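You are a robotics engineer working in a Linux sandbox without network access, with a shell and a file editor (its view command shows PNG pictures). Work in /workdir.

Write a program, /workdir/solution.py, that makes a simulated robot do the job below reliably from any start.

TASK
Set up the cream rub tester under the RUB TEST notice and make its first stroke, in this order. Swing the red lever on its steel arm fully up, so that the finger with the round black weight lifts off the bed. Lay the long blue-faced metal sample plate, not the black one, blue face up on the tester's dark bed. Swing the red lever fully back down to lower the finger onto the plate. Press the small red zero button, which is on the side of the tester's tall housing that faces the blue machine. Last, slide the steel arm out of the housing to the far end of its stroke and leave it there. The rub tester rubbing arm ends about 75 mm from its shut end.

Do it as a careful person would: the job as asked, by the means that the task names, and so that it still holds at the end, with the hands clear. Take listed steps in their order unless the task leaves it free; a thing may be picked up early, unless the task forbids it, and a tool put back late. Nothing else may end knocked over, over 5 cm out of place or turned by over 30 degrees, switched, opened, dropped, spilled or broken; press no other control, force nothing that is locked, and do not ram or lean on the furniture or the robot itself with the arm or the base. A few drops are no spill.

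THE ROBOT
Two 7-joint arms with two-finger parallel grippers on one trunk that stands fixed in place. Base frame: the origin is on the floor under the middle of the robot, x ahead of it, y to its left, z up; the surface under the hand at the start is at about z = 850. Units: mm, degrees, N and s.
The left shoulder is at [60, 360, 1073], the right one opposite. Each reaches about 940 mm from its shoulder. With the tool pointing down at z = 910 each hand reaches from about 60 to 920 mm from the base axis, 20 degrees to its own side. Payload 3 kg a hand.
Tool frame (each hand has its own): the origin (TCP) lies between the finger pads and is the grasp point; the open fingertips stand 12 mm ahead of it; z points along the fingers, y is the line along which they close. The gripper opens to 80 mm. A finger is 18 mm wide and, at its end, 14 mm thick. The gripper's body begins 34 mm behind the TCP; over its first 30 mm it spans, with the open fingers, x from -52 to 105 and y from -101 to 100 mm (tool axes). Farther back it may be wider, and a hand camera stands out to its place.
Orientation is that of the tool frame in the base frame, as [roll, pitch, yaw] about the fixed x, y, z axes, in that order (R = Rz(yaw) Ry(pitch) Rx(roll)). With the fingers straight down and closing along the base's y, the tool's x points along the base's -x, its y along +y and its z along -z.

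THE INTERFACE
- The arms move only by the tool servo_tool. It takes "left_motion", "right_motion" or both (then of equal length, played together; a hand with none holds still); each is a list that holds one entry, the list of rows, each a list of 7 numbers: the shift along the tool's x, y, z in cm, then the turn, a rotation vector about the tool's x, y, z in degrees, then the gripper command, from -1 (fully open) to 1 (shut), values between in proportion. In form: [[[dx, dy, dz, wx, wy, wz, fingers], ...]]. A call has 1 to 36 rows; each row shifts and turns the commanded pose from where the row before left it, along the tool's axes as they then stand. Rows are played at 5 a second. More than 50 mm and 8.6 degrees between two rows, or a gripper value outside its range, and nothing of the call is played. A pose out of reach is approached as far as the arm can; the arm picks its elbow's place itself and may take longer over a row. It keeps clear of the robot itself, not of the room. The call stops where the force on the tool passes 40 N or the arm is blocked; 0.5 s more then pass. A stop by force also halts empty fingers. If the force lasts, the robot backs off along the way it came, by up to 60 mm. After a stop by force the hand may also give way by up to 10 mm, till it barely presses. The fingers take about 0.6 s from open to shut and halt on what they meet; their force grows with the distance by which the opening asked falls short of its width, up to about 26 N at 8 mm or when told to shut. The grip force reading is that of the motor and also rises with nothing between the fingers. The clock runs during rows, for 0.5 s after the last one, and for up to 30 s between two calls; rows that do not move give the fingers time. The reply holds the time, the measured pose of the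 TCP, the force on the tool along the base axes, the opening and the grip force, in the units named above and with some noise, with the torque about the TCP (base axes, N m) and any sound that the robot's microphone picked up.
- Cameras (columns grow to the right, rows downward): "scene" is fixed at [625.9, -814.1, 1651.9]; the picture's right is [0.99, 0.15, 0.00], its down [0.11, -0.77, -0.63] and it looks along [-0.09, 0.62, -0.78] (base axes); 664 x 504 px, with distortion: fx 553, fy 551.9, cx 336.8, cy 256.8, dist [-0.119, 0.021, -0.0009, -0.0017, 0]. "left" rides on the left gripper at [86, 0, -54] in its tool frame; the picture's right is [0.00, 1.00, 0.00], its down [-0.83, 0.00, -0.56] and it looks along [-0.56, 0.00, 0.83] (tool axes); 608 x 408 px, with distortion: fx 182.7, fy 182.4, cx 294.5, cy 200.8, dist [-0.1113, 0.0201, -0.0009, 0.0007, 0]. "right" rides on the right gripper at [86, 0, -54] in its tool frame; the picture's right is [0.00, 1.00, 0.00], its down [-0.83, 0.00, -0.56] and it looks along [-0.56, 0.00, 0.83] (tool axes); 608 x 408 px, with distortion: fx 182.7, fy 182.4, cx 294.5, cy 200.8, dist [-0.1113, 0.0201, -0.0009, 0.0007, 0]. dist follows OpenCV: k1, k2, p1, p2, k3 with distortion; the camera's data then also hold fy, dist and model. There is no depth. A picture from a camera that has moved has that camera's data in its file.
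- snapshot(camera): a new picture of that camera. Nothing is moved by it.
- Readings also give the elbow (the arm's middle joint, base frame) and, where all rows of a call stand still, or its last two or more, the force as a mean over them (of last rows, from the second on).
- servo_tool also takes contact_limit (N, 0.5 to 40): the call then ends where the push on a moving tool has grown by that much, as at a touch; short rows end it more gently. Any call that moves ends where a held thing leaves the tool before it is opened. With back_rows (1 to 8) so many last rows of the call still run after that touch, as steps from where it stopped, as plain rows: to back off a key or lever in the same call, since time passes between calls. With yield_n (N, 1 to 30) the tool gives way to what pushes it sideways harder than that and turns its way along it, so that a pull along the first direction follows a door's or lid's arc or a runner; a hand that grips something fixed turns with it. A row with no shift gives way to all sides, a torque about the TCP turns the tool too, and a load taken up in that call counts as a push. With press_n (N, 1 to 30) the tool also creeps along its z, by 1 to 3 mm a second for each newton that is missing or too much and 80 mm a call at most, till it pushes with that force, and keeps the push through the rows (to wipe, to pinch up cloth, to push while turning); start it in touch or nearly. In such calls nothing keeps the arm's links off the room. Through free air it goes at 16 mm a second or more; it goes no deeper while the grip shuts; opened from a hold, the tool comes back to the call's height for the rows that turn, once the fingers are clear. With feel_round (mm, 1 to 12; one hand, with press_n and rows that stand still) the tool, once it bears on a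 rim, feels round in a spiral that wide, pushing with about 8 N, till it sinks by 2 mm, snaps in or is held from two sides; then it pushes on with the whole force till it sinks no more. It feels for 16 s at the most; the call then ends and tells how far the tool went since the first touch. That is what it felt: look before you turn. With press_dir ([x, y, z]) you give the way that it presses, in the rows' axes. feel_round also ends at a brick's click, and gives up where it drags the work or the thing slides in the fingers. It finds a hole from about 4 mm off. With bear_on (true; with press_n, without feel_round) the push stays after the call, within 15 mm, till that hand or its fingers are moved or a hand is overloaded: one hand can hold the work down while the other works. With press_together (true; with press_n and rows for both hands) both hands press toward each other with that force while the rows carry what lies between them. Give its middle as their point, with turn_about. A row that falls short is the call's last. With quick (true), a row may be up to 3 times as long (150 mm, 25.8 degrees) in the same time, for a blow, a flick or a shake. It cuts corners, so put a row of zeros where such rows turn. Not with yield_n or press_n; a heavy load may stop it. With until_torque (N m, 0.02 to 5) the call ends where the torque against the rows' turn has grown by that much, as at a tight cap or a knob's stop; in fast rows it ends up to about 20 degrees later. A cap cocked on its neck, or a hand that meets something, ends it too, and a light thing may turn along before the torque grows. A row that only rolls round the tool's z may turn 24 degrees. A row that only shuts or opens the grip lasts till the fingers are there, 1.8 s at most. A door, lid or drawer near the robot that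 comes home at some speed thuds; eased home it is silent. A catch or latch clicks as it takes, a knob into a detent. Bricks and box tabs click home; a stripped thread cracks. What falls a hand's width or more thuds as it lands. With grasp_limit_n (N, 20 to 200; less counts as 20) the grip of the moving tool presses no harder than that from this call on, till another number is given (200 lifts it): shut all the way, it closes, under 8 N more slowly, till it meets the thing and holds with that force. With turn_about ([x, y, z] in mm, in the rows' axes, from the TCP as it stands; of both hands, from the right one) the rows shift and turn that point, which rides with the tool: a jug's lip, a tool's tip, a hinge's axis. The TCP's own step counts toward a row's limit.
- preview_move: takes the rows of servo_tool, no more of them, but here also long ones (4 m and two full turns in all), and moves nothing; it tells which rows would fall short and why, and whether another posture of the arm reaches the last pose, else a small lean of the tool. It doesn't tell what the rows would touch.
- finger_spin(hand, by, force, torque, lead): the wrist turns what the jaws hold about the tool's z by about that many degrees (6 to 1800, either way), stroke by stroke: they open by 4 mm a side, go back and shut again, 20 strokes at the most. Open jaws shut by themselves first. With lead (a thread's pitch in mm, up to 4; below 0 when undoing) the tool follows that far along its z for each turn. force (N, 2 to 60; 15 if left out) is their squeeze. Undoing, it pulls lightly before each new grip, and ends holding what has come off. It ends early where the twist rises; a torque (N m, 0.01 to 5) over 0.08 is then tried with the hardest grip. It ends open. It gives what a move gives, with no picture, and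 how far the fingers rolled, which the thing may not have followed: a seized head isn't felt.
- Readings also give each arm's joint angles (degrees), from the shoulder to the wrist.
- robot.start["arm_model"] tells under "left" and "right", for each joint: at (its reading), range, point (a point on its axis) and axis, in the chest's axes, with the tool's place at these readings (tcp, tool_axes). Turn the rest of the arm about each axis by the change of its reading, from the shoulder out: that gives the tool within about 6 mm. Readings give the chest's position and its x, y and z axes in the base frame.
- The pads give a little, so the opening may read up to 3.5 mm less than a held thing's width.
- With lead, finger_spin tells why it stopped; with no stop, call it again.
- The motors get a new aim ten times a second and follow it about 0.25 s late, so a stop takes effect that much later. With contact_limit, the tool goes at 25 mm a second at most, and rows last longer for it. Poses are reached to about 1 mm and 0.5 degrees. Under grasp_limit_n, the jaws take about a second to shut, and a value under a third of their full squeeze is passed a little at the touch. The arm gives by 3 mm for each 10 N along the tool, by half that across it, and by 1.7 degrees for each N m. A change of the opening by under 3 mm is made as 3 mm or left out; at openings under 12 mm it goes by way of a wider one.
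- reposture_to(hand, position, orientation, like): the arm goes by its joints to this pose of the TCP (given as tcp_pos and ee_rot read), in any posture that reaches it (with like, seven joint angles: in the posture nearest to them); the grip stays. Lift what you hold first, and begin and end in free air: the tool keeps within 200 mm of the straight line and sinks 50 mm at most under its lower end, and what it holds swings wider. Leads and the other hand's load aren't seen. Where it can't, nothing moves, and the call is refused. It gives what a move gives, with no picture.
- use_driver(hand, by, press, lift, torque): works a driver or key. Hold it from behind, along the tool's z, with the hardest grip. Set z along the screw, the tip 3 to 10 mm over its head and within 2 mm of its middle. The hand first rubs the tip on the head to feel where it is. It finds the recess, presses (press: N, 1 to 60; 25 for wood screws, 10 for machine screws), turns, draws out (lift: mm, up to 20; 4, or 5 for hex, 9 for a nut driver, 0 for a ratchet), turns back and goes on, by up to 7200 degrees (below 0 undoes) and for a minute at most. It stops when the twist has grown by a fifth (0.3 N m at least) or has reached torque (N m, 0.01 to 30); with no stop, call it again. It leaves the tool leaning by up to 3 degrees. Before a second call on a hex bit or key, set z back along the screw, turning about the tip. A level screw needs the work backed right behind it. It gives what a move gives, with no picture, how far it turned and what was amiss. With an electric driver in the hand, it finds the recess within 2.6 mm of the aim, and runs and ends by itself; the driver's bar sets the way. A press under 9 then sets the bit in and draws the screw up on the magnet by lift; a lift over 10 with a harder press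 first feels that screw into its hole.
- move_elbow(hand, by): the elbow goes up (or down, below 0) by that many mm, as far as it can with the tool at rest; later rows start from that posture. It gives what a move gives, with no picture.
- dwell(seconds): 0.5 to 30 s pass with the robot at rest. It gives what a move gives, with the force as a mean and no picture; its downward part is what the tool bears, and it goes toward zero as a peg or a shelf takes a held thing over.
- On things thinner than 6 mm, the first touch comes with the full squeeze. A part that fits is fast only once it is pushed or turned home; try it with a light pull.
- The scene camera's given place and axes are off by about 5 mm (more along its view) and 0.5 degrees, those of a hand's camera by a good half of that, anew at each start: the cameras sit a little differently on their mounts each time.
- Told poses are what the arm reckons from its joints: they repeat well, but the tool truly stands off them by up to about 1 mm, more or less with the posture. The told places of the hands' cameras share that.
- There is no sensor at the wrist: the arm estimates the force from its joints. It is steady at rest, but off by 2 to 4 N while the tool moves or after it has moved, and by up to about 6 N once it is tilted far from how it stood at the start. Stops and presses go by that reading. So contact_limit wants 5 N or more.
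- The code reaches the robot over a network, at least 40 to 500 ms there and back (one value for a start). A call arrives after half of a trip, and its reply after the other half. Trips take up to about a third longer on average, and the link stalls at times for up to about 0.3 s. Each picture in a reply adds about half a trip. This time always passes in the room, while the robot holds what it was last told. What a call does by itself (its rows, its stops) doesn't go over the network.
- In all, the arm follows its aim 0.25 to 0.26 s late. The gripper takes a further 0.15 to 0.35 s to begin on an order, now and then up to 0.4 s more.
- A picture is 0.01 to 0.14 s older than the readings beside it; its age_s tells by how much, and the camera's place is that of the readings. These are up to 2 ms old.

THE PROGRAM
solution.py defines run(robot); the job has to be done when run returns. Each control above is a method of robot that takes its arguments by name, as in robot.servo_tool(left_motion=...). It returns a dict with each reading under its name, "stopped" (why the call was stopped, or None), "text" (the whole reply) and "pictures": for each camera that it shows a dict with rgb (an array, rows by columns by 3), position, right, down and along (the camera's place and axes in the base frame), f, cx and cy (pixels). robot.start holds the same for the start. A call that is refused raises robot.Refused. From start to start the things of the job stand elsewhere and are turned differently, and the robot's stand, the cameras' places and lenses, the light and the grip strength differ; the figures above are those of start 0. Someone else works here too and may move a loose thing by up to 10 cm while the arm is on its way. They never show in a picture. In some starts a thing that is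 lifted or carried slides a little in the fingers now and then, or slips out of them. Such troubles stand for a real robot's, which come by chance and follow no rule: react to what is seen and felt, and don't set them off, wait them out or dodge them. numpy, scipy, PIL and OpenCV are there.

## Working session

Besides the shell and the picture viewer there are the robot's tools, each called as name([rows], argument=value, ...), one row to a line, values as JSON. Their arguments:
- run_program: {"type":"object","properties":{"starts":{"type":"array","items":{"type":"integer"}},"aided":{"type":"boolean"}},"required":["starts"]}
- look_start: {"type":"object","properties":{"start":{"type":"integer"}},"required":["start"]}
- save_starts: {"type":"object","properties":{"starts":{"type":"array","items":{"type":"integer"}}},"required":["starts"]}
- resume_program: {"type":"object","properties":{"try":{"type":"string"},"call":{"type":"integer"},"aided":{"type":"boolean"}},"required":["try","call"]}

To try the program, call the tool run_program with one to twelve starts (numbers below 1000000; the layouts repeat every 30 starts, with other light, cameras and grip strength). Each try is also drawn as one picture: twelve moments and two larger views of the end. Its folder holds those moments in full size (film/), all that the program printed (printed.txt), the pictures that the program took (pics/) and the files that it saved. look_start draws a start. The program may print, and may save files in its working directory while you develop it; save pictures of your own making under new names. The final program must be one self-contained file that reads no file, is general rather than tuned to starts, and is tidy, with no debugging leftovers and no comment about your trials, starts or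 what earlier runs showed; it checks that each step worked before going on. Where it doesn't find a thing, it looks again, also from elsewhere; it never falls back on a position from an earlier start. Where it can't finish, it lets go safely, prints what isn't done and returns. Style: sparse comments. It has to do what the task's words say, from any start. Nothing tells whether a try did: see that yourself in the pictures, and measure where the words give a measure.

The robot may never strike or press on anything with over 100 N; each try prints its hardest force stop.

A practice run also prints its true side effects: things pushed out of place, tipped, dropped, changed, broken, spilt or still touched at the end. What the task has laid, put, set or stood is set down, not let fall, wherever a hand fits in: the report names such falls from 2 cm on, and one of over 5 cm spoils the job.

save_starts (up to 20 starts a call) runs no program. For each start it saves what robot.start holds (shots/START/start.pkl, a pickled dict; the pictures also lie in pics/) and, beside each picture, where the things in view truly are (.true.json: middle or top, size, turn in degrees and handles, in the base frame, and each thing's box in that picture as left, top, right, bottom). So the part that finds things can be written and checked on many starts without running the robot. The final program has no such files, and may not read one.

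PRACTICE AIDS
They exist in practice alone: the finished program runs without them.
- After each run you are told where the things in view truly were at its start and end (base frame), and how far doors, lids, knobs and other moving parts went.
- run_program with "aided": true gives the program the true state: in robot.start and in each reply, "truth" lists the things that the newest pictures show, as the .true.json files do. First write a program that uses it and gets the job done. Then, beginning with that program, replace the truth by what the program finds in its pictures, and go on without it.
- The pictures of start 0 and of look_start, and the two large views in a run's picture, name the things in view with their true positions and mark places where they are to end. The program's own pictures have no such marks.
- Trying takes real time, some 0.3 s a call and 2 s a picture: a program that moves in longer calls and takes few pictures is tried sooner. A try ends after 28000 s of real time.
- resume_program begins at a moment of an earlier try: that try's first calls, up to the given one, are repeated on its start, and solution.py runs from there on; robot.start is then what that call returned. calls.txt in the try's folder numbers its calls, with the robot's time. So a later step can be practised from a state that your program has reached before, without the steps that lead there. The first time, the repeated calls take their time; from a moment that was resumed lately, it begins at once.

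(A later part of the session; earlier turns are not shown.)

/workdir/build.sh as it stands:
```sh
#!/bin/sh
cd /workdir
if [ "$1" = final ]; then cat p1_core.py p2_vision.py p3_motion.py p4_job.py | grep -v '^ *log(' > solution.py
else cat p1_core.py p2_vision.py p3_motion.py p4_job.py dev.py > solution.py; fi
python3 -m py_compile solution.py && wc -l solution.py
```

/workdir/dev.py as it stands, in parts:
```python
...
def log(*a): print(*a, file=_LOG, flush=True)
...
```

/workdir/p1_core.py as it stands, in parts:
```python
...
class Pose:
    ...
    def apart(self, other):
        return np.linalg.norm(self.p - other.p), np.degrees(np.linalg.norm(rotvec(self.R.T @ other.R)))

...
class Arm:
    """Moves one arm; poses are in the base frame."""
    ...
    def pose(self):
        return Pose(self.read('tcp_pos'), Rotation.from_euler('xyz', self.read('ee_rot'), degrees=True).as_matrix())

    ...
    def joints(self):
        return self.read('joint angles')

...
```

run_program(starts=[1020,1021,1022,1023,1024,1025,1026,1027,1028,1029,1030,1031])

```text
start 1020: the program ran to its end; ended at 327 s after 165 calls; force stops 0; side effects: none; picture: runs/025_start1020/film.png
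truly, at the start (base frame, mm): rub tester lift lever middle [627.0, -238.0, 936.0], turned to -0.0 degrees (shut 0.0, open 50.0); rub sample plate middle [433.0, 191.0, 853.0], turned 135.0 degrees; rub tester bed top [645.0, -110.0, 880.0], turned -90.0 degrees; rub tester zero button middle [645.0, -428.0, 970.0], slid to -0.0 (shut 0.0, open 4.0); rub tester rubbing arm middle [645.0, -285.0, 935.0], slid to 0.0 (shut 0.0, open 85.0); rub tester crank middle [570.0, -365.0, 923.0], turned to 0.0 degrees (shut 0.0, open 360.0); rub sample plate middle [425.0, -349.0, 853.0], turned -90.0 degrees; hinge cycler power switch middle [553.0, -680.0, 905.0], turned to 0.0 degrees (shut 0.0, open 90.0); knee hinge with blue pads middle [420.0, -735.0, 856.0], turned -90.0 degrees; knee hinge with black pads middle [475.0, -735.0, 856.0], turned -90.0 degrees; hinge cycler flex button middle [557.0, -770.0, 912.0], slid to -0.0 (shut 0.0, open 4.0); hinge cycler guard middle [665.0, -790.0, 1036.0], turned to -0.0 degrees (shut 0.0, open 85.0); rub tester weighted finger middle [645.0, -170.0, 966.0], slid to -0.0 (shut 0.0, open 20.0)
truly, at the end (base frame, mm): rub tester lift lever middle [627.0, -161.0, 936.0], turned to 0.0 degrees (shut 0.0, open 50.0); rub sample plate middle [644.0, -109.0, 883.0], turned 90.0 degrees; rub tester bed top [645.0, -110.0, 880.0], turned -90.0 degrees; rub tester zero button middle [645.0, -428.0, 970.0], slid to -0.0 (shut 0.0, open 4.0); rub tester rubbing arm middle [645.0, -207.0, 935.0], slid to 77.7 (shut 0.0, open 85.0); rub tester crank middle [570.0, -365.0, 923.0], turned to 0.0 degrees (shut 0.0, open 360.0); rub sample plate middle [425.0, -349.0, 853.0], turned -90.0 degrees; shade card middle [445.0, 530.0, 852.0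], turned -90.0 degrees; shade card middle [445.0, 390.0, 852.0], turned -90.0 degrees
truly, parts that move: rub tester lift lever turns from 0 (shut) to 50 (open) degrees: -0 at the start, -0 to 50 on the way, 0 at the end; rub tester zero button slides from 0 (shut) to 4 (open) mm: -0 at the start, -0 to 4 on the way, -0 at the end; rub tester rubbing arm slides from 0 (shut) to 85 (open) mm: 0 at the start, 0 to 77.7 on the way, 77.7 at the end; rub tester crank turns from 0 (shut) to 360 (open) degrees: 0 at the start, 0 to 0 on the way, 0 at the end; hinge cycler power switch turns from 0 (shut) to 90 (open) degrees: 0 at the start, 0 to 0 on the way, 0 at the end; hinge cycler flex button slides from 0 (shut) to 4 (open) mm: -0 at the start, -0 to -0 on the way, -0 at the end; hinge cycler guard turns from 0 (shut) to 85 (open) degrees: -0 at the start, -0 to -0 on the way, -0 at the end; rub tester weighted finger slides from 0 (shut) to 20 (open) mm: -0 at the start, -0 to 20 on the way, 6.6 at the end
Done.

start 1021: the program ran to its end; ended at 172 s after 105 calls; force stops 0; side effects: none; picture: runs/025_start1021/film.png
truly, at the start (base frame, mm): rub tester lift lever middle [777.0, -238.0, 936.0], turned to -0.0 degrees (shut 0.0, open 50.0); rub sample plate middle [665.0, 34.0, 853.0], turned 88.0 degrees; rub tester bed top [795.0, -110.0, 880.0], turned -90.0 degrees; rub tester zero button middle [795.0, -428.0, 970.0], slid to -0.0 (shut 0.0, open 4.0); rub tester rubbing arm middle [795.0, -285.0, 935.0], slid to 0.0 (shut 0.0, open 85.0); rub tester crank middle [720.0, -365.0, 923.0], turned to 0.0 degrees (shut 0.0, open 360.0); rub sample plate middle [575.0, -450.0, 853.0], turned -90.0 degrees; hinge cycler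 power switch middle [703.0, -680.0, 905.0], turned to 0.0 degrees (shut 0.0, open 90.0); rub tester weighted finger middle [795.0, -170.0, 966.0], slid to -0.0 (shut 0.0, open 20.0)
truly, at the end (base frame, mm): rub tester lift lever middle [777.0, -162.0, 936.0], turned to 0.0 degrees (shut 0.0, open 50.0); rub sample plate middle [795.0, -109.0, 883.0], turned 90.0 degrees; rub tester bed top [795.0, -110.0, 880.0], turned -90.0 degrees; rub tester zero button middle [795.0, -428.0, 970.0], slid to -0.0 (shut 0.0, open 4.0); rub tester rubbing arm middle [795.0, -208.0, 935.0], slid to 77.0 (shut 0.0, open 85.0); rub sample plate middle [575.0, -450.0, 853.0], turned -90.0 degrees; shade card middle [595.0, 530.0, 852.0], turned -90.0 degrees; rub tester crank middle [720.0, -365.0, 923.0], turned to 0.0 degrees (shut 0.0, open 360.0)
truly, parts that move: rub tester lift lever turns from 0 (shut) to 50 (open) degrees: -0 at the start, -0 to 50 on the way, 0 at the end; rub tester zero button slides from 0 (shut) to 4 (open) mm: -0 at the start, -0 to 4 on the way, -0 at the end; rub tester rubbing arm slides from 0 (shut) to 85 (open) mm: 0 at the start, 0 to 77 on the way, 77 at the end; rub tester crank turns from 0 (shut) to 360 (open) degrees: 0 at the start, 0 to 0 on the way, 0 at the end; hinge cycler power switch turns from 0 (shut) to 90 (open) degrees: 0 at the start, 0 to 0 on the way, 0 at the end; rub tester weighted finger slides from 0 (shut) to 20 (open) mm: -0 at the start, -0 to 20 on the way, 6.6 at the end; hinge cycler flex button slides from 0 (shut) to 4 (open) mm: -0 at the start, -0 to -0 on the way, -0 at the end; hinge cycler guard turns from 0 (shut) to 85 (open) degrees: -0 at the start, -0 to -0 on the way, -0 at the end
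Done.

start 1022: the program ran to its end; ended at 80 s after 37 calls; force stops 0; side effects: none; picture: runs/025_start1022/film.png
truly, at the start (base frame, mm): rub tester lift lever middle [487.0, -824.0, 936.0], turned to -0.0 degrees (shut 0.0, open 50.0); rub sample plate middle [708.0, -407.0, 853.0], turned 23.0 degrees; rub tester bed top [590.0, -746.0, 880.0], turned -135.0 degrees; rub tester zero button middle [366.0, -971.0, 970.0], slid to -0.0 (shut 0.0, open 4.0); rub tester rubbing arm middle [467.0, -870.0, 935.0], slid to 0.0 (shut 0.0, open 85.0); shade booth read button middle [882.0, -302.0, 1335.0], slid to -0.0 (shut 0.0, open 4.0)
truly, at the end (base frame, mm): rub tester lift lever middle [491.0, -821.0, 949.0], turned to 26.0 degrees (shut 0.0, open 50.0); rub sample plate middle [708.0, -407.0, 853.0], turned 23.0 degrees; rub tester bed top [590.0, -746.0, 880.0], turned -135.0 degrees; rub tester zero button middle [366.0, -971.0, 970.0], slid to -0.0 (shut 0.0, open 4.0); rub tester rubbing arm middle [468.0, -868.0, 935.0], slid to 1.9 (shut 0.0, open 85.0); rub tester weighted finger middle [549.0, -787.0, 976.0], slid to 10.4 (shut 0.0, open 20.0); rub tester crank middle [357.0, -873.0, 923.0], turned to 0.0 degrees (shut 0.0, open 360.0); rub sample plate middle [224.0, -801.0, 853.0], turned -135.0 degrees; hinge cycler power switch middle [123.0, -1084.0, 905.0], turned to 0.0 degrees (shut 0.0, open 90.0)
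truly, parts that move: rub tester lift lever turns from 0 (shut) to 50 (open) degrees: -0 at the start, -0 to 26.3 on the way, 26 at the end; rub tester zero button slides from 0 (shut) to 4 (open) mm: -0 at the start, -0 to -0 on the way, -0 at the end; rub tester rubbing arm slides from 0 (shut) to 85 (open) mm: 0 at the start, 0 to 2.2 on the way, 1.9 at the end; shade booth read button slides from 0 (shut) to 4 (open) mm: -0 at the start, -0 to -0 on the way, -0 at the end; rub tester weighted finger slides from 0 (shut) to 20 (open) mm: -0 at the start, -0 to 10.5 on the way, 10.4 at the end; rub tester crank turns from 0 (shut) to 360 (open) degrees: 0 at the start, 0 to 0 on the way, 0 at the end; hinge cycler power switch turns from 0 (shut) to 90 (open) degrees: 0 at the start, 0 to 0 on the way, 0 at the end
Stopped: the right arm found no free way. Not done: swing the lever up; lay the blue plate on the bed; swing the lever down; press the zero button; slide the steel arm out

start 1023: the program ran to its end; ended at 225 s after 107 calls; force stops 0; side effects: none; picture: runs/025_start1023/film.png
truly, at the start (base frame, mm): rub tester lift lever middle [683.0, 275.0, 936.0], turned to -0.0 degrees (shut 0.0, open 50.0); rub sample plate middle [448.0, 331.0, 853.0], turned -130.0 degrees; rub tester bed top [605.0, 378.0, 880.0], turned -45.0 degrees; rub tester zero button middle [829.0, 154.0, 970.0], slid to -0.0 (shut 0.0, open 4.0); rub tester rubbing arm middle [728.0, 255.0, 935.0], slid to 0.0 (shut 0.0, open 85.0); rub sample plate middle [660.0, 12.0, 853.0], turned -45.0 degrees; rub tester crank middle [732.0, 145.0, 923.0], turned to 0.0 degrees (shut 0.0, open 360.0); rub tester weighted finger middle [647.0, 336.0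, 966.0], slid to -0.0 (shut 0.0, open 20.0); shade booth read button middle [161.0, 670.0, 1335.0], slid to -0.0 (shut 0.0, open 4.0)
truly, at the end (base frame, mm): rub tester lift lever middle [628.0, 330.0, 936.0], turned to 0.0 degrees (shut 0.0, open 50.0); rub sample plate middle [604.0, 378.0, 883.0], turned 135.0 degrees; rub tester bed top [605.0, 378.0, 880.0], turned -45.0 degrees; rub tester zero button middle [829.0, 154.0, 970.0], slid to -0.0 (shut 0.0, open 4.0); rub tester rubbing arm middle [674.0, 309.0, 935.0], slid to 77.5 (shut 0.0, open 85.0); sealed test bag middle [427.0, -436.0, 867.0], turned 135.0 degrees; rub tester weighted finger middle [592.0, 391.0, 972.0], slid to 6.6 (shut 0.0, open 20.0); seal tester lid middle [539.0, -681.0, 990.0], turned to -0.0 degrees (shut 0.0, open 85.0)
truly, parts that move: rub tester lift lever turns from 0 (shut) to 50 (open) degrees: -0 at the start, -0 to 50 on the way, 0 at the end; rub tester zero button slides from 0 (shut) to 4 (open) mm: -0 at the start, -0 to 4 on the way, -0 at the end; rub tester rubbing arm slides from 0 (shut) to 85 (open) mm: 0 at the start, 0 to 77.5 on the way, 77.5 at the end; rub tester crank turns from 0 (shut) to 360 (open) degrees: 0 at the start, 0 to 0 on the way, 0 at the end; rub tester weighted finger slides from 0 (shut) to 20 (open) mm: -0 at the start, -0 to 20 on the way, 6.6 at the end; shade booth read button slides from 0 (shut) to 4 (open) mm: -0 at the start, -0 to -0 on the way, -0 at the end; seal tester lid turns from 0 (shut) to 85 (open) degrees: -0 at the start, -0 to -0 on the way, -0 at the end; hinge cycler power switch turns from 0 (shut) to 90 (open) degrees: 0 at the start, 0 to 0 on the way, 0 at the end
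Done.

start 1024: the program ran to its end; ended at 244 s after 116 calls; force stops 0; side effects: none; picture: runs/025_start1024/film.png
truly, at the start (base frame, mm): rub tester lift lever middle [677.0, -288.0, 936.0], turned to -0.0 degrees (shut 0.0, open 50.0); rub sample plate middle [499.0, 158.0, 853.0], turned 4.0 degrees; rub tester bed top [695.0, -160.0, 880.0], turned -90.0 degrees; rub tester zero button middle [695.0, -478.0, 970.0], slid to -0.0 (shut 0.0, open 4.0); rub tester rubbing arm middle [695.0, -335.0, 935.0], slid to 0.0 (shut 0.0, open 85.0); rub sample plate middle [475.0, -452.0, 853.0], turned -90.0 degrees; rub tester crank middle [620.0, -415.0, 923.0], turned to 0.0 degrees (shut 0.0, open 360.0)
truly, at the end (base frame, mm): rub tester lift lever middle [677.0, -212.0, 936.0], turned to 0.0 degrees (shut 0.0, open 50.0); rub sample plate middle [693.0, -160.0, 883.0], turned -90.0 degrees; rub tester bed top [695.0, -160.0, 880.0], turned -90.0 degrees; rub tester zero button middle [695.0, -478.0, 970.0], slid to -0.0 (shut 0.0, open 4.0); rub tester rubbing arm middle [695.0, -259.0, 935.0], slid to 76.2 (shut 0.0, open 85.0); rub sample plate middle [475.0, -452.0, 853.0], turned -90.0 degrees; rub tester crank middle [620.0, -415.0, 923.0], turned to 0.0 degrees (shut 0.0, open 360.0); shade card middle [495.0, 480.0, 852.0], turned -90.0 degrees; shade card middle [495.0, 340.0, 852.0], turned -90.0 degrees
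truly, parts that move: rub tester lift lever turns from 0 (shut) to 50 (open) degrees: -0 at the start, -0 to 50 on the way, 0 at the end; rub tester zero button slides from 0 (shut) to 4 (open) mm: -0 at the start, -0 to 4 on the way, -0 at the end; rub tester rubbing arm slides from 0 (shut) to 85 (open) mm: 0 at the start, 0 to 76.2 on the way, 76.2 at the end; rub tester crank turns from 0 (shut) to 360 (open) degrees: 0 at the start, 0 to 0 on the way, 0 at the end; rub tester weighted finger slides from 0 (shut) to 20 (open) mm: -0 at the start, -0 to 20 on the way, 6.6 at the end; hinge cycler power switch turns from 0 (shut) to 90 (open) degrees: 0 at the start, 0 to 0 on the way, 0 at the end; hinge cycler flex button slides from 0 (shut) to 4 (open) mm: -0 at the start, -0 to -0 on the way, -0 at the end; hinge cycler guard turns from 0 (shut) to 85 (open) degrees: -0 at the start, -0 to -0 on the way, -0 at the end
Done.

start 1025: the program ran to its end; ended at 189 s after 109 calls; force stops 0; side effects: none; picture: runs/025_start1025/film.png
truly, at the start (base frame, mm): rub tester lift lever middle [627.0, -538.0, 936.0], turned to -0.0 degrees (shut 0.0, open 50.0); rub sample plate middle [460.0, -97.0, 853.0], turned -94.0 degrees; rub tester bed top [645.0, -410.0, 880.0], turned -90.0 degrees; rub tester zero button middle [645.0, -728.0, 970.0], slid to -0.0 (shut 0.0, open 4.0); rub tester rubbing arm middle [645.0, -585.0, 935.0], slid to 0.0 (shut 0.0, open 85.0); rub tester crank middle [570.0, -665.0, 923.0], turned to 0.0 degrees (shut 0.0, open 360.0); rub tester weighted finger middle [645.0, -470.0, 966.0], slid to -0.0 (shut 0.0, open 20.0); rub sample plate middle [425.0, -681.0, 853.0], turned -90.0 degrees; shade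 card middle [445.0, 90.0, 852.0], turned -90.0 degrees
truly, at the end (base frame, mm): rub tester lift lever middle [627.0, -462.0, 936.0], turned to 0.0 degrees (shut 0.0, open 50.0); rub sample plate middle [643.0, -409.0, 883.0], turned -90.0 degrees; rub tester bed top [645.0, -410.0, 880.0], turned -90.0 degrees; rub tester zero button middle [645.0, -728.0, 970.0], slid to -0.0 (shut 0.0, open 4.0); rub tester rubbing arm middle [645.0, -508.0, 935.0], slid to 77.0 (shut 0.0, open 85.0); rub tester weighted finger middle [645.0, -393.0, 972.0], slid to 6.6 (shut 0.0, open 20.0); shade booth light selector middle [534.0, 230.0, 1325.0], turned to 0.0 degrees (shut 0.0, open 120.0); foam sample middle [455.0, 590.0, 858.0], turned -90.0 degrees; foam sample middle [455.0, 700.0, 856.0], turned -90.0 degrees; thickness gauge lift lever middle [665.0, 681.0, 1000.0], turned to -0.0 degrees (shut 0.0, open 45.0); rub tester crank middle [570.0, -665.0, 923.0], turned to 0.0 degrees (shut 0.0, open 360.0)
truly, parts that move: rub tester lift lever turns from 0 (shut) to 50 (open) degrees: -0 at the start, -0 to 50 on the way, 0 at the end; rub tester zero button slides from 0 (shut) to 4 (open) mm: -0 at the start, -0 to 4 on the way, -0 at the end; rub tester rubbing arm slides from 0 (shut) to 85 (open) mm: 0 at the start, 0 to 77 on the way, 77 at the end; rub tester crank turns from 0 (shut) to 360 (open) degrees: 0 at the start, 0 to 0 on the way, 0 at the end; rub tester weighted finger slides from 0 (shut) to 20 (open) mm: -0 at the start, -0 to 20 on the way, 6.6 at the end; thickness gauge lift lever turns from 0 (shut) to 45 (open) degrees: -0 at the start, -0 to -0 on the way, -0 at the end; hinge cycler power switch turns from 0 (shut) to 90 (open) degrees: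 0 at the start, 0 to 0 on the way, 0 at the end; shade booth light selector turns from 0 (shut) to 120 (open) degrees: 0 at the start, 0 to 0 on the way, 0 at the end
Done.

start 1026: the program ran to its end; ended at 193 s after 104 calls; force stops 0; side effects: none; picture: runs/025_start1026/film.png
truly, at the start (base frame, mm): rub tester lift lever middle [627.0, -238.0, 936.0], turned to -0.0 degrees (shut 0.0, open 50.0); rub sample plate middle [479.0, 72.0, 853.0], turned -40.0 degrees; rub tester bed top [645.0, -110.0, 880.0], turned -90.0 degrees; rub tester zero button middle [645.0, -428.0, 970.0], slid to -0.0 (shut 0.0, open 4.0); rub tester rubbing arm middle [645.0, -285.0, 935.0], slid to 0.0 (shut 0.0, open 85.0); rub tester weighted finger middle [645.0, -170.0, 966.0], slid to -0.0 (shut 0.0, open 20.0); rub sample plate middle [425.0, -447.0, 853.0], turned -90.0 degrees; rub tester crank middle [570.0, -365.0, 923.0], turned to 0.0 degrees (shut 0.0, open 360.0); hinge cycler power switch middle [553.0, -680.0, 905.0], turned to 0.0 degrees (shut 0.0, open 90.0); knee hinge with blue pads middle [420.0, -735.0, 856.0], turned -90.0 degrees; knee hinge with black pads middle [475.0, -735.0, 856.0], turned -90.0 degrees
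truly, at the end (base frame, mm): rub tester lift lever middle [627.0, -161.0, 936.0], turned to 0.0 degrees (shut 0.0, open 50.0); rub sample plate middle [644.0, -111.0, 883.0], turned -90.0 degrees; rub tester bed top [645.0, -110.0, 880.0], turned -90.0 degrees; rub tester zero button middle [645.0, -428.0, 970.0], slid to -0.0 (shut 0.0, open 4.0); rub tester rubbing arm middle [645.0, -208.0, 935.0], slid to 77.3 (shut 0.0, open 85.0); rub tester crank middle [570.0, -365.0, 923.0], turned to 0.0 degrees (shut 0.0, open 360.0); rub sample plate middle [425.0, -447.0, 853.0], turned -90.0 degrees; shade card middle [445.0, 530.0, 852.0], turned -90.0 degrees; shade card middle [445.0, 390.0, 852.0], turned -90.0 degrees
truly, parts that move: rub tester lift lever turns from 0 (shut) to 50 (open) degrees: -0 at the start, -0 to 50 on the way, 0 at the end; rub tester zero button slides from 0 (shut) to 4 (open) mm: -0 at the start, -0 to 4 on the way, -0 at the end; rub tester rubbing arm slides from 0 (shut) to 85 (open) mm: 0 at the start, 0 to 77.3 on the way, 77.3 at the end; rub tester weighted finger slides from 0 (shut) to 20 (open) mm: -0 at the start, -0 to 20 on the way, 6.6 at the end; rub tester crank turns from 0 (shut) to 360 (open) degrees: 0 at the start, 0 to 0 on the way, 0 at the end; hinge cycler power switch turns from 0 (shut) to 90 (open) degrees: 0 at the start, 0 to 0 on the way, 0 at the end; hinge cycler flex button slides from 0 (shut) to 4 (open) mm: -0 at the start, -0 to -0 on the way, -0 at the end; hinge cycler guard turns from 0 (shut) to 85 (open) degrees: -0 at the start, -0 to -0 on the way, -0 at the end
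Done.

start 1027: the program ran to its end; ended at 225 s after 125 calls; force stops 0; side effects: none; picture: runs/025_start1027/film.png
truly, at the start (base frame, mm): rub tester lift lever middle [727.0, -338.0, 936.0], turned to -0.0 degrees (shut 0.0, open 50.0); rub sample plate middle [536.0, 107.0, 853.0], turned -161.0 degrees; rub tester bed top [745.0, -210.0, 880.0], turned -90.0 degrees; rub tester rubbing arm middle [745.0, -385.0, 935.0], slid to 0.0 (shut 0.0, open 85.0); rub tester crank middle [670.0, -465.0, 923.0], turned to 0.0 degrees (shut 0.0, open 360.0); rub sample plate middle [525.0, -466.0, 853.0], turned -90.0 degrees; rub tester weighted finger middle [745.0, -270.0, 966.0], slid to -0.0 (shut 0.0, open 20.0); hinge cycler power switch middle [653.0, -780.0, 905.0], turned to 0.0 degrees (shut 0.0, open 90.0)
truly, at the end (base frame, mm): rub tester lift lever middle [727.0, -261.0, 936.0], turned to 0.0 degrees (shut 0.0, open 50.0); rub sample plate middle [747.0, -209.0, 883.0], turned 90.0 degrees; rub tester bed top [745.0, -210.0, 880.0], turned -90.0 degrees; rub tester rubbing arm middle [745.0, -308.0, 935.0], slid to 77.3 (shut 0.0, open 85.0); shade booth light selector middle [634.0, 430.0, 1325.0], turned to 0.0 degrees (shut 0.0, open 120.0); rub sample plate middle [525.0, -466.0, 853.0], turned -90.0 degrees; shade booth read button middle [637.0, 310.0, 1335.0], slid to -0.0 (shut 0.0, open 4.0); rub tester crank middle [670.0, -465.0, 923.0], turned to 0.0 degrees (shut 0.0, open 360.0); shade card middle [545.0, 430.0, 852.0], turned -90.0 degrees
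truly, parts that move: rub tester lift lever turns from 0 (shut) to 50 (open) degrees: -0 at the start, -0 to 50 on the way, 0 at the end; rub tester rubbing arm slides from 0 (shut) to 85 (open) mm: 0 at the start, 0 to 77.3 on the way, 77.3 at the end; rub tester crank turns from 0 (shut) to 360 (open) degrees: 0 at the start, 0 to 0 on the way, 0 at the end; rub tester weighted finger slides from 0 (shut) to 20 (open) mm: -0 at the start, -0 to 20 on the way, 6.6 at the end; hinge cycler power switch turns from 0 (shut) to 90 (open) degrees: 0 at the start, 0 to 0 on the way, 0 at the end; shade booth light selector turns from 0 (shut) to 120 (open) degrees: 0 at the start, 0 to 0 on the way, 0 at the end; shade booth read button slides from 0 (shut) to 4 (open) mm: -0 at the start, -0 to -0 on the way, -0 at the end; hinge cycler flex button slides from 0 (shut) to 4 (open) mm: -0 at the start, -0 to -0 on the way, -0 at the end
Done.

start 1028: the program ran to its end; ended at 220 s after 113 calls; force stops 0; side effects: none; picture: runs/025_start1028/film.png
truly, at the start (base frame, mm): rub tester lift lever middle [627.0, -238.0, 936.0], turned to -0.0 degrees (shut 0.0, open 50.0); rub sample plate middle [445.0, 216.0, 853.0], turned 124.0 degrees; rub tester bed top [645.0, -110.0, 880.0], turned -90.0 degrees; rub tester rubbing arm middle [645.0, -285.0, 935.0], slid to 0.0 (shut 0.0, open 85.0); rub tester crank middle [570.0, -365.0, 923.0], turned to 0.0 degrees (shut 0.0, open 360.0); rub tester weighted finger middle [645.0, -170.0, 966.0], slid to -0.0 (shut 0.0, open 20.0); rub sample plate middle [425.0, -216.0, 853.0], turned -90.0 degrees; hinge cycler power switch middle [553.0, -680.0, 905.0], turned to 0.0 degrees (shut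 0.0, open 90.0); knee hinge with blue pads middle [420.0, -735.0, 856.0], turned -90.0 degrees; knee hinge with black pads middle [475.0, -735.0, 856.0], turned -90.0 degrees; hinge cycler flex button middle [557.0, -770.0, 912.0], slid to -0.0 (shut 0.0, open 4.0); hinge cycler guard middle [665.0, -790.0, 1036.0], turned to -0.0 degrees (shut 0.0, open 85.0)
truly, at the end (base frame, mm): rub tester lift lever middle [627.0, -161.0, 936.0], turned to 0.0 degrees (shut 0.0, open 50.0); rub sample plate middle [645.0, -110.0, 883.0], turned 90.0 degrees; rub tester bed top [645.0, -110.0, 880.0], turned -90.0 degrees; rub tester zero button middle [645.0, -428.0, 970.0], slid to -0.0 (shut 0.0, open 4.0); rub tester rubbing arm middle [645.0, -208.0, 935.0], slid to 77.2 (shut 0.0, open 85.0); rub tester crank middle [570.0, -365.0, 923.0], turned to 0.0 degrees (shut 0.0, open 360.0); shade card middle [445.0, 530.0, 852.0], turned -90.0 degrees; shade card middle [445.0, 390.0, 852.0], turned -90.0 degrees; rub sample plate middle [425.0, -216.0, 853.0], turned -90.0 degrees
truly, parts that move: rub tester lift lever turns from 0 (shut) to 50 (open) degrees: -0 at the start, -0 to 50 on the way, 0 at the end; rub tester rubbing arm slides from 0 (shut) to 85 (open) mm: 0 at the start, 0 to 77.2 on the way, 77.2 at the end; rub tester crank turns from 0 (shut) to 360 (open) degrees: 0 at the start, 0 to 0 on the way, 0 at the end; rub tester weighted finger slides from 0 (shut) to 20 (open) mm: -0 at the start, -0 to 20 on the way, 6.6 at the end; hinge cycler power switch turns from 0 (shut) to 90 (open) degrees: 0 at the start, 0 to 0 on the way, 0 at the end; hinge cycler flex button slides from 0 (shut) to 4 (open) mm: -0 at the start, -0 to -0 on the way,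 -0 at the end; hinge cycler guard turns from 0 (shut) to 85 (open) degrees: -0 at the start, -0 to -0 on the way, -0 at the end; rub tester zero button slides from 0 (shut) to 4 (open) mm: -0 at the start, -0 to 4 on the way, -0 at the end
Done.

start 1029: the program ran to its end; ended at 210 s after 122 calls; force stops 0; side effects: none; picture: runs/025_start1029/film.png
truly, at the start (base frame, mm): rub tester lift lever middle [727.0, -238.0, 936.0], turned to -0.0 degrees (shut 0.0, open 50.0); rub sample plate middle [636.0, 90.0, 853.0], turned -50.0 degrees; rub tester bed top [745.0, -110.0, 880.0], turned -90.0 degrees; rub tester zero button middle [745.0, -428.0, 970.0], slid to -0.0 (shut 0.0, open 4.0); rub tester rubbing arm middle [745.0, -285.0, 935.0], slid to 0.0 (shut 0.0, open 85.0); rub tester weighted finger middle [745.0, -170.0, 966.0], slid to -0.0 (shut 0.0, open 20.0); rub sample plate middle [525.0, -390.0, 853.0], turned -90.0 degrees; rub tester crank middle [670.0, -365.0, 923.0], turned to 0.0 degrees (shut 0.0, open 360.0)
truly, at the end (base frame, mm): rub tester lift lever middle [727.0, -163.0, 936.0], turned to 0.0 degrees (shut 0.0, open 50.0); rub sample plate middle [743.0, -110.0, 883.0], turned -90.0 degrees; rub tester bed top [745.0, -110.0, 880.0], turned -90.0 degrees; rub tester zero button middle [745.0, -428.0, 970.0], slid to -0.0 (shut 0.0, open 4.0); rub tester rubbing arm middle [745.0, -210.0, 935.0], slid to 75.5 (shut 0.0, open 85.0); rub sample plate middle [525.0, -390.0, 853.0], turned -90.0 degrees; rub tester crank middle [670.0, -365.0, 923.0], turned to 0.0 degrees (shut 0.0, open 360.0); shade card middle [545.0, 530.0, 852.0], turned -90.0 degrees; shade card middle [545.0, 390.0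, 852.0], turned -90.0 degrees
truly, parts that move: rub tester lift lever turns from 0 (shut) to 50 (open) degrees: -0 at the start, -0 to 50 on the way, 0 at the end; rub tester zero button slides from 0 (shut) to 4 (open) mm: -0 at the start, -0 to 4 on the way, -0 at the end; rub tester rubbing arm slides from 0 (shut) to 85 (open) mm: 0 at the start, 0 to 75.5 on the way, 75.5 at the end; rub tester weighted finger slides from 0 (shut) to 20 (open) mm: -0 at the start, -0 to 20 on the way, 6.6 at the end; rub tester crank turns from 0 (shut) to 360 (open) degrees: 0 at the start, 0 to 0 on the way, 0 at the end; hinge cycler power switch turns from 0 (shut) to 90 (open) degrees: 0 at the start, 0 to 0 on the way, 0 at the end; hinge cycler flex button slides from 0 (shut) to 4 (open) mm: -0 at the start, -0 to -0 on the way, -0 at the end; hinge cycler guard turns from 0 (shut) to 85 (open) degrees: -0 at the start, -0 to -0 on the way, -0 at the end
Done.

start 1030: the program ran to its end; ended at 215 s after 124 calls; force stops 0; side effects: none; picture: runs/025_start1030/film.png
truly, at the start (base frame, mm): rub tester lift lever middle [777.0, -288.0, 936.0], turned to -0.0 degrees (shut 0.0, open 50.0); rub sample plate middle [656.0, -3.0, 853.0], turned -118.0 degrees; rub tester bed top [795.0, -160.0, 880.0], turned -90.0 degrees; rub tester zero button middle [795.0, -478.0, 970.0], slid to -0.0 (shut 0.0, open 4.0); rub tester rubbing arm middle [795.0, -335.0, 935.0], slid to 0.0 (shut 0.0, open 85.0); rub tester weighted finger middle [795.0, -220.0, 966.0], slid to -0.0 (shut 0.0, open 20.0); rub sample plate middle [575.0, -435.0, 853.0], turned -90.0 degrees; rub tester crank middle [720.0, -415.0, 923.0], turned to 0.0 degrees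 (shut 0.0, open 360.0); shade card middle [595.0, 340.0, 852.0], turned -90.0 degrees
truly, at the end (base frame, mm): rub tester lift lever middle [777.0, -211.0, 936.0], turned to 0.0 degrees (shut 0.0, open 50.0); rub sample plate middle [795.0, -161.0, 883.0], turned 90.0 degrees; rub tester bed top [795.0, -160.0, 880.0], turned -90.0 degrees; rub tester zero button middle [795.0, -478.0, 970.0], slid to -0.0 (shut 0.0, open 4.0); rub tester rubbing arm middle [795.0, -257.0, 935.0], slid to 77.8 (shut 0.0, open 85.0); rub sample plate middle [575.0, -435.0, 853.0], turned -90.0 degrees; shade card middle [595.0, 480.0, 852.0], turned -90.0 degrees
truly, parts that move: rub tester lift lever turns from 0 (shut) to 50 (open) degrees: -0 at the start, -0 to 50 on the way, 0 at the end; rub tester zero button slides from 0 (shut) to 4 (open) mm: -0 at the start, -0 to 4 on the way, -0 at the end; rub tester rubbing arm slides from 0 (shut) to 85 (open) mm: 0 at the start, 0 to 77.8 on the way, 77.8 at the end; rub tester weighted finger slides from 0 (shut) to 20 (open) mm: -0 at the start, -0 to 20 on the way, 6.6 at the end; rub tester crank turns from 0 (shut) to 360 (open) degrees: 0 at the start, 0 to 0 on the way, 0 at the end; hinge cycler power switch turns from 0 (shut) to 90 (open) degrees: 0 at the start, 0 to 0 on the way, 0 at the end; hinge cycler flex button slides from 0 (shut) to 4 (open) mm: -0 at the start, -0 to -0 on the way, -0 at the end; hinge cycler guard turns from 0 (shut) to 85 (open) degrees: -0 at the start, -0 to -0 on the way, -0 at the end
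Done.

start 1031: the program ran to its end; ended at 182 s after 109 calls; force stops 0; side effects: none; picture: runs/025_start1031/film.png
truly, at the start (base frame, mm): rub tester lift lever middle [727.0, -238.0, 936.0], turned to -0.0 degrees (shut 0.0, open 50.0); rub sample plate middle [551.0, 83.0, 853.0], turned -8.0 degrees; rub tester bed top [745.0, -110.0, 880.0], turned -90.0 degrees; rub tester zero button middle [745.0, -428.0, 970.0], slid to -0.0 (shut 0.0, open 4.0); rub tester rubbing arm middle [745.0, -285.0, 935.0], slid to 0.0 (shut 0.0, open 85.0); rub tester crank middle [670.0, -365.0, 923.0], turned to 0.0 degrees (shut 0.0, open 360.0); rub sample plate middle [525.0, -361.0, 853.0], turned -90.0 degrees; rub tester weighted finger middle [745.0, -170.0, 966.0], slid to -0.0 (shut 0.0, open 20.0); hinge cycler power switch middle [653.0, -680.0, 905.0], turned to 0.0 degrees (shut 0.0, open 90.0)
truly, at the end (base frame, mm): rub tester lift lever middle [727.0, -161.0, 936.0], turned to 0.0 degrees (shut 0.0, open 50.0); rub sample plate middle [743.0, -110.0, 883.0], turned -90.0 degrees; rub tester bed top [745.0, -110.0, 880.0], turned -90.0 degrees; rub tester zero button middle [745.0, -428.0, 970.0], slid to -0.0 (shut 0.0, open 4.0); rub tester rubbing arm middle [745.0, -208.0, 935.0], slid to 77.4 (shut 0.0, open 85.0); rub sample plate middle [525.0, -361.0, 853.0], turned -90.0 degrees; rub tester crank middle [670.0, -365.0, 923.0], turned to 0.0 degrees (shut 0.0, open 360.0); shade card middle [545.0, 530.0, 852.0], turned -90.0 degrees; shade card middle [545.0, 390.0, 852.0], turned -90.0 degrees
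truly, parts that move: rub tester lift lever turns from 0 (shut) to 50 (open) degrees: -0 at the start, -0 to 50 on the way, 0 at the end; rub tester zero button slides from 0 (shut) to 4 (open) mm: -0 at the start, -0 to 4 on the way, -0 at the end; rub tester rubbing arm slides from 0 (shut) to 85 (open) mm: 0 at the start, 0 to 77.4 on the way, 77.4 at the end; rub tester crank turns from 0 (shut) to 360 (open) degrees: 0 at the start, 0 to 0 on the way, 0 at the end; rub tester weighted finger slides from 0 (shut) to 20 (open) mm: -0 at the start, -0 to 20 on the way, 6.6 at the end; hinge cycler power switch turns from 0 (shut) to 90 (open) degrees: 0 at the start, 0 to 0 on the way, 0 at the end; hinge cycler flex button slides from 0 (shut) to 4 (open) mm: -0 at the start, -0 to -0 on the way, -0 at the end; hinge cycler guard turns from 0 (shut) to 85 (open) degrees: -0 at the start, -0 to -0 on the way, -0 at the end
Done.
```

View /workdir/runs/025_start1022/film.png

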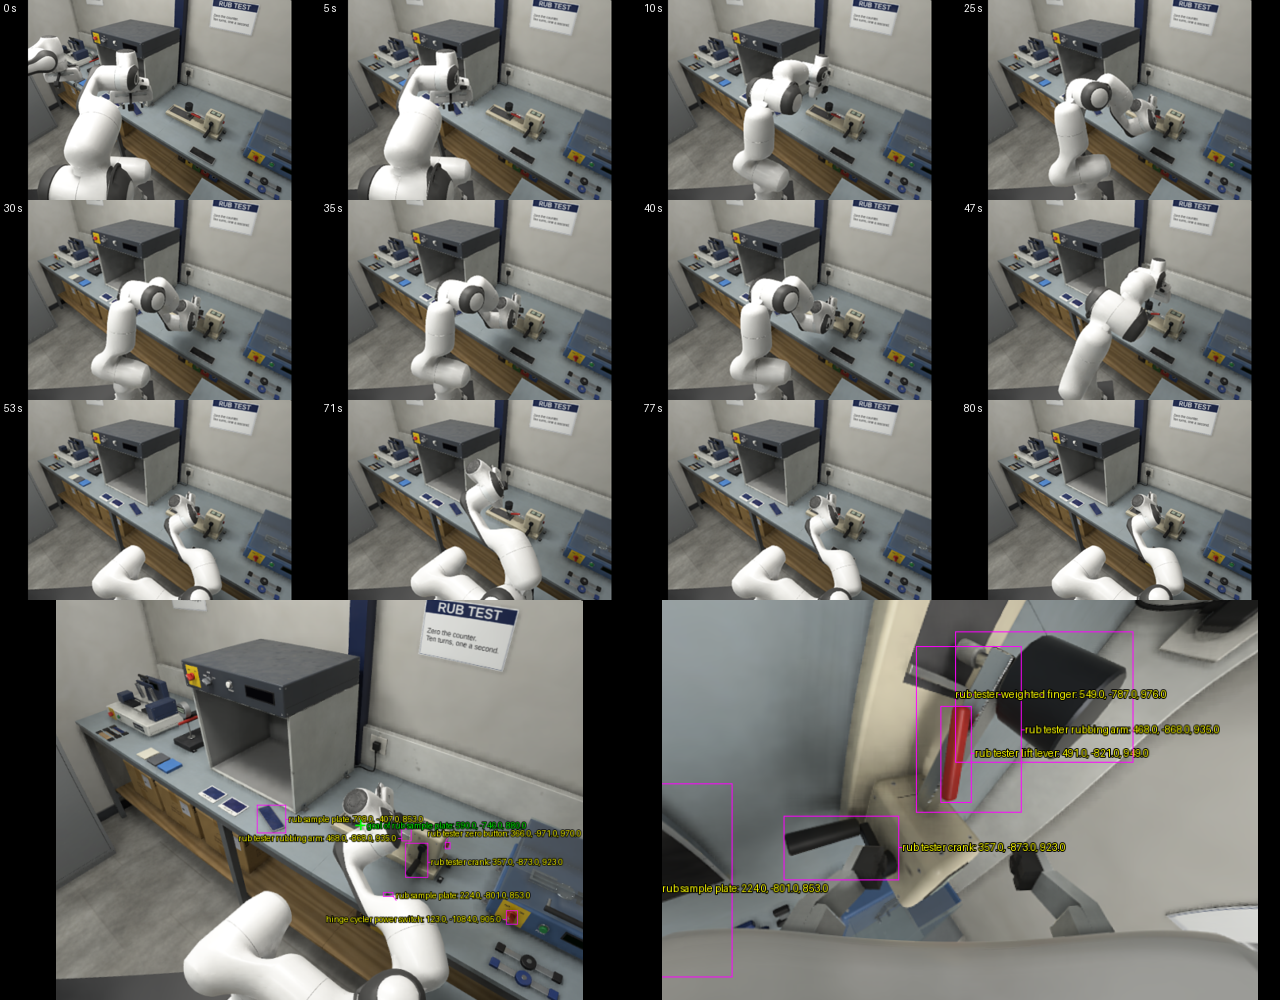

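```bash
cd /workdir && ls runs/025_start1022 && cut -c1-260 runs/025_start1022/calls.txt | tail -16; cat dev.py
```

```text
calls.txt
film
film.png
pics
printed.txt
solution.py
22 47.0 s servo_tool
23 47.3 s snapshot
24 52.9 s servo_tool
25 53.8 s servo_tool
26 54.8 s servo_tool
27 55.8 s servo_tool
28 61.4 s servo_tool
29 63.1 s servo_tool
30 65.1 s servo_tool
31 71.2 s servo_tool
32 73.8 s servo_tool
33 74.7 s servo_tool
34 75.7 s servo_tool
35 76.6 s servo_tool
36 78.7 s servo_tool
37 79.7 s servo_tool


import pickle as _pickle
_LOG = open('log.txt', 'w')
np.set_printoptions(suppress=True, precision=1, linewidth=200)
def log(*a): print(*a, file=_LOG, flush=True)
def TRUTH(arm):
    return [t.get('now') for t in arm.reply.get('truth', []) if any(k in t['name'] for k in ('tester lift lever', 'rubbing', 'tester zero'))]
_look, _count = Workplace.look, [0]
def _saving_look(self, arm):
    r = self.robot.snapshot(camera=arm.side)
    _count[0] += 1
    _pickle.dump({'pic': r['pictures'][arm.side], 'tool': (arm.pose.p, arm.pose.R), 'frame': (self.frame.p, self.frame.R), 'gap': arm.gap, 'truth': r.get('truth'),
                  'mount': (arm.mount.p, arm.mount.R), 'load': arm.load and (arm.load.p, arm.load.R)}, open(f'look{_count[0]:02d}.pkl', 'wb'))
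    tr = [(self.frame.inv()(t['centre']), round(wrap(t['yaw'] - self.frame.yaw, 180), 1), t['tilt']) if 'plate' in t['name'] else t['now'] for t in r.get('truth') or [] if any(k in t['name'] for k in ('tester lift lever', 'rubbing', 'sample plate')) and not ('plate' in t['name'] and self.frame.inv()(t['centre'])[1] < -75)]
    log('look', _count[0], round(arm.reply['time_s']), self.local(arm).p, tr)
    return View(r['pictures'][arm.side], arm.mount, [(arm.pose, finger_boxes(arm.gap))])
Workplace.look = _saving_look
_play, _moves = Arm.play, []
def _saving_play(self, poses, **options):
    q0, a0 = self.joints, self.aim
    ok = _play(self, poses, **options)
    if len(poses) > 4 and a0.apart(poses[-1])[0] > 25:
        _moves.append((self.side, q0, [(p.p, p.R) for p in poses], self.joints, ok))
        _pickle.dump((_moves, {k: v for k, v in self.robot.start.items() if k != 'pictures'}), open('moves.pkl', 'wb'))
    return ok
Arm.play = _saving_play
```

```bash
cd /workdir && cat >> dev.py <<'E'
_play2 = Arm.play
def _logging_play(self, poses, **options):
    ok = _play2(self, poses, **options)
    d = self.pose.apart(poses[-1])
    if d[0] > 3 or d[1] > 2 or len(poses) > 6:
        log('  play', self.side[0], len(poses), round(self.reply['time_s']), 'off', np.round(d, 1), 'q', self.joints.round(0), self.reply['stopped'] or '')
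    if d[0] > 3 and not self.reply['stopped']:
        log('     text', ' | '.join(l for l in self.reply['text'].splitlines() if ':' not in l[:24])[:400])
    return ok
Arm.play = _logging_play
E
./build.sh
```

```text
1152 solution.py
```

run_program(starts=[1022,1020], aided=true)

```text
start 1022: the program ran to its end; ended at 244 s after 126 calls; force stops 0; side effects: none; picture: runs/026_start1022/film.png
truly, at the start (base frame, mm): rub tester lift lever middle [487.0, -824.0, 936.0], turned to -0.0 degrees (shut 0.0, open 50.0); rub sample plate middle [708.0, -407.0, 853.0], turned 23.0 degrees; rub tester bed top [590.0, -746.0, 880.0], turned -135.0 degrees; rub tester zero button middle [366.0, -971.0, 970.0], slid to -0.0 (shut 0.0, open 4.0); rub tester rubbing arm middle [467.0, -870.0, 935.0], slid to 0.0 (shut 0.0, open 85.0); shade booth read button middle [882.0, -302.0, 1335.0], slid to -0.0 (shut 0.0, open 4.0)
truly, at the end (base frame, mm): rub tester lift lever middle [542.0, -770.0, 936.0], turned to 0.0 degrees (shut 0.0, open 50.0); rub sample plate middle [591.0, -746.0, 883.0], turned 45.0 degrees; rub tester bed top [590.0, -746.0, 880.0], turned -135.0 degrees; rub tester zero button middle [366.0, -971.0, 970.0], slid to -0.0 (shut 0.0, open 4.0); rub tester rubbing arm middle [521.0, -815.0, 935.0], slid to 77.1 (shut 0.0, open 85.0)
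truly, parts that move: rub tester lift lever turns from 0 (shut) to 50 (open) degrees: -0 at the start, -0 to 50 on the way, 0 at the end; rub tester zero button slides from 0 (shut) to 4 (open) mm: -0 at the start, -0 to 4 on the way, -0 at the end; rub tester rubbing arm slides from 0 (shut) to 85 (open) mm: 0 at the start, 0 to 77.1 on the way, 77.1 at the end; shade booth read button slides from 0 (shut) to 4 (open) mm: -0 at the start, -0 to -0 on the way, -0 at the end; rub tester weighted finger slides from 0 (shut) to 20 (open) mm: -0 at the start, -0 to 20 on the way, 6.6 at the end; rub tester crank turns from 0 (shut) to 360 (open) degrees: 0 at the start, 0 to 0 on the way, 0 at the end; hinge cycler power switch turns from 0 (shut) to 90 (open) degrees: 0 at the start, 0 to 0 on the way, 0 at the end; hinge cycler flex button slides from 0 (shut) to 4 (open) mm: -0 at the start, -0 to -0 on the way, -0 at the end
Done.

start 1020: the program ran to its end; ended at 278 s after 139 calls; force stops 0; side effects: none; picture: runs/026_start1020/film.png
truly, at the start (base frame, mm): rub tester lift lever middle [627.0, -238.0, 936.0], turned to -0.0 degrees (shut 0.0, open 50.0); rub sample plate middle [433.0, 191.0, 853.0], turned 135.0 degrees; rub tester bed top [645.0, -110.0, 880.0], turned -90.0 degrees; rub tester zero button middle [645.0, -428.0, 970.0], slid to -0.0 (shut 0.0, open 4.0); rub tester rubbing arm middle [645.0, -285.0, 935.0], slid to 0.0 (shut 0.0, open 85.0); rub tester crank middle [570.0, -365.0, 923.0], turned to 0.0 degrees (shut 0.0, open 360.0); rub sample plate middle [425.0, -349.0, 853.0], turned -90.0 degrees; hinge cycler power switch middle [553.0, -680.0, 905.0], turned to 0.0 degrees (shut 0.0, open 90.0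); knee hinge with blue pads middle [420.0, -735.0, 856.0], turned -90.0 degrees; knee hinge with black pads middle [475.0, -735.0, 856.0], turned -90.0 degrees; hinge cycler flex button middle [557.0, -770.0, 912.0], slid to -0.0 (shut 0.0, open 4.0); hinge cycler guard middle [665.0, -790.0, 1036.0], turned to -0.0 degrees (shut 0.0, open 85.0); rub tester weighted finger middle [645.0, -170.0, 966.0], slid to -0.0 (shut 0.0, open 20.0)
truly, at the end (base frame, mm): rub tester lift lever middle [627.0, -162.0, 936.0], turned to 0.0 degrees (shut 0.0, open 50.0); rub sample plate middle [644.0, -109.0, 883.0], turned 90.0 degrees; rub tester bed top [645.0, -110.0, 880.0], turned -90.0 degrees; rub tester zero button middle [645.0, -428.0, 970.0], slid to -0.0 (shut 0.0, open 4.0); rub tester rubbing arm middle [645.0, -208.0, 935.0], slid to 76.9 (shut 0.0, open 85.0); rub tester crank middle [570.0, -365.0, 923.0], turned to 0.0 degrees (shut 0.0, open 360.0); rub sample plate middle [425.0, -349.0, 853.0], turned -90.0 degrees; shade card middle [445.0, 530.0, 852.0], turned -90.0 degrees; shade card middle [445.0, 390.0, 852.0], turned -90.0 degrees
truly, parts that move: rub tester lift lever turns from 0 (shut) to 50 (open) degrees: -0 at the start, -0 to 50 on the way, 0 at the end; rub tester zero button slides from 0 (shut) to 4 (open) mm: -0 at the start, -0 to 4 on the way, -0 at the end; rub tester rubbing arm slides from 0 (shut) to 85 (open) mm: 0 at the start, 0 to 76.9 on the way, 76.9 at the end; rub tester crank turns from 0 (shut) to 360 (open) degrees: 0 at the start, 0 to 0 on the way, 0 at the end; hinge cycler power switch turns from 0 (shut) to 90 (open) degrees: 0 at the start, 0 to 0 on the way, 0 at the end; hinge cycler flex button slides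 from 0 (shut) to 4 (open) mm: -0 at the start, -0 to -0 on the way, -0 at the end; hinge cycler guard turns from 0 (shut) to 85 (open) degrees: -0 at the start, -0 to -0 on the way, -0 at the end; rub tester weighted finger slides from 0 (shut) to 20 (open) mm: -0 at the start, -0 to 20 on the way, 6.6 at the end
Done.
```

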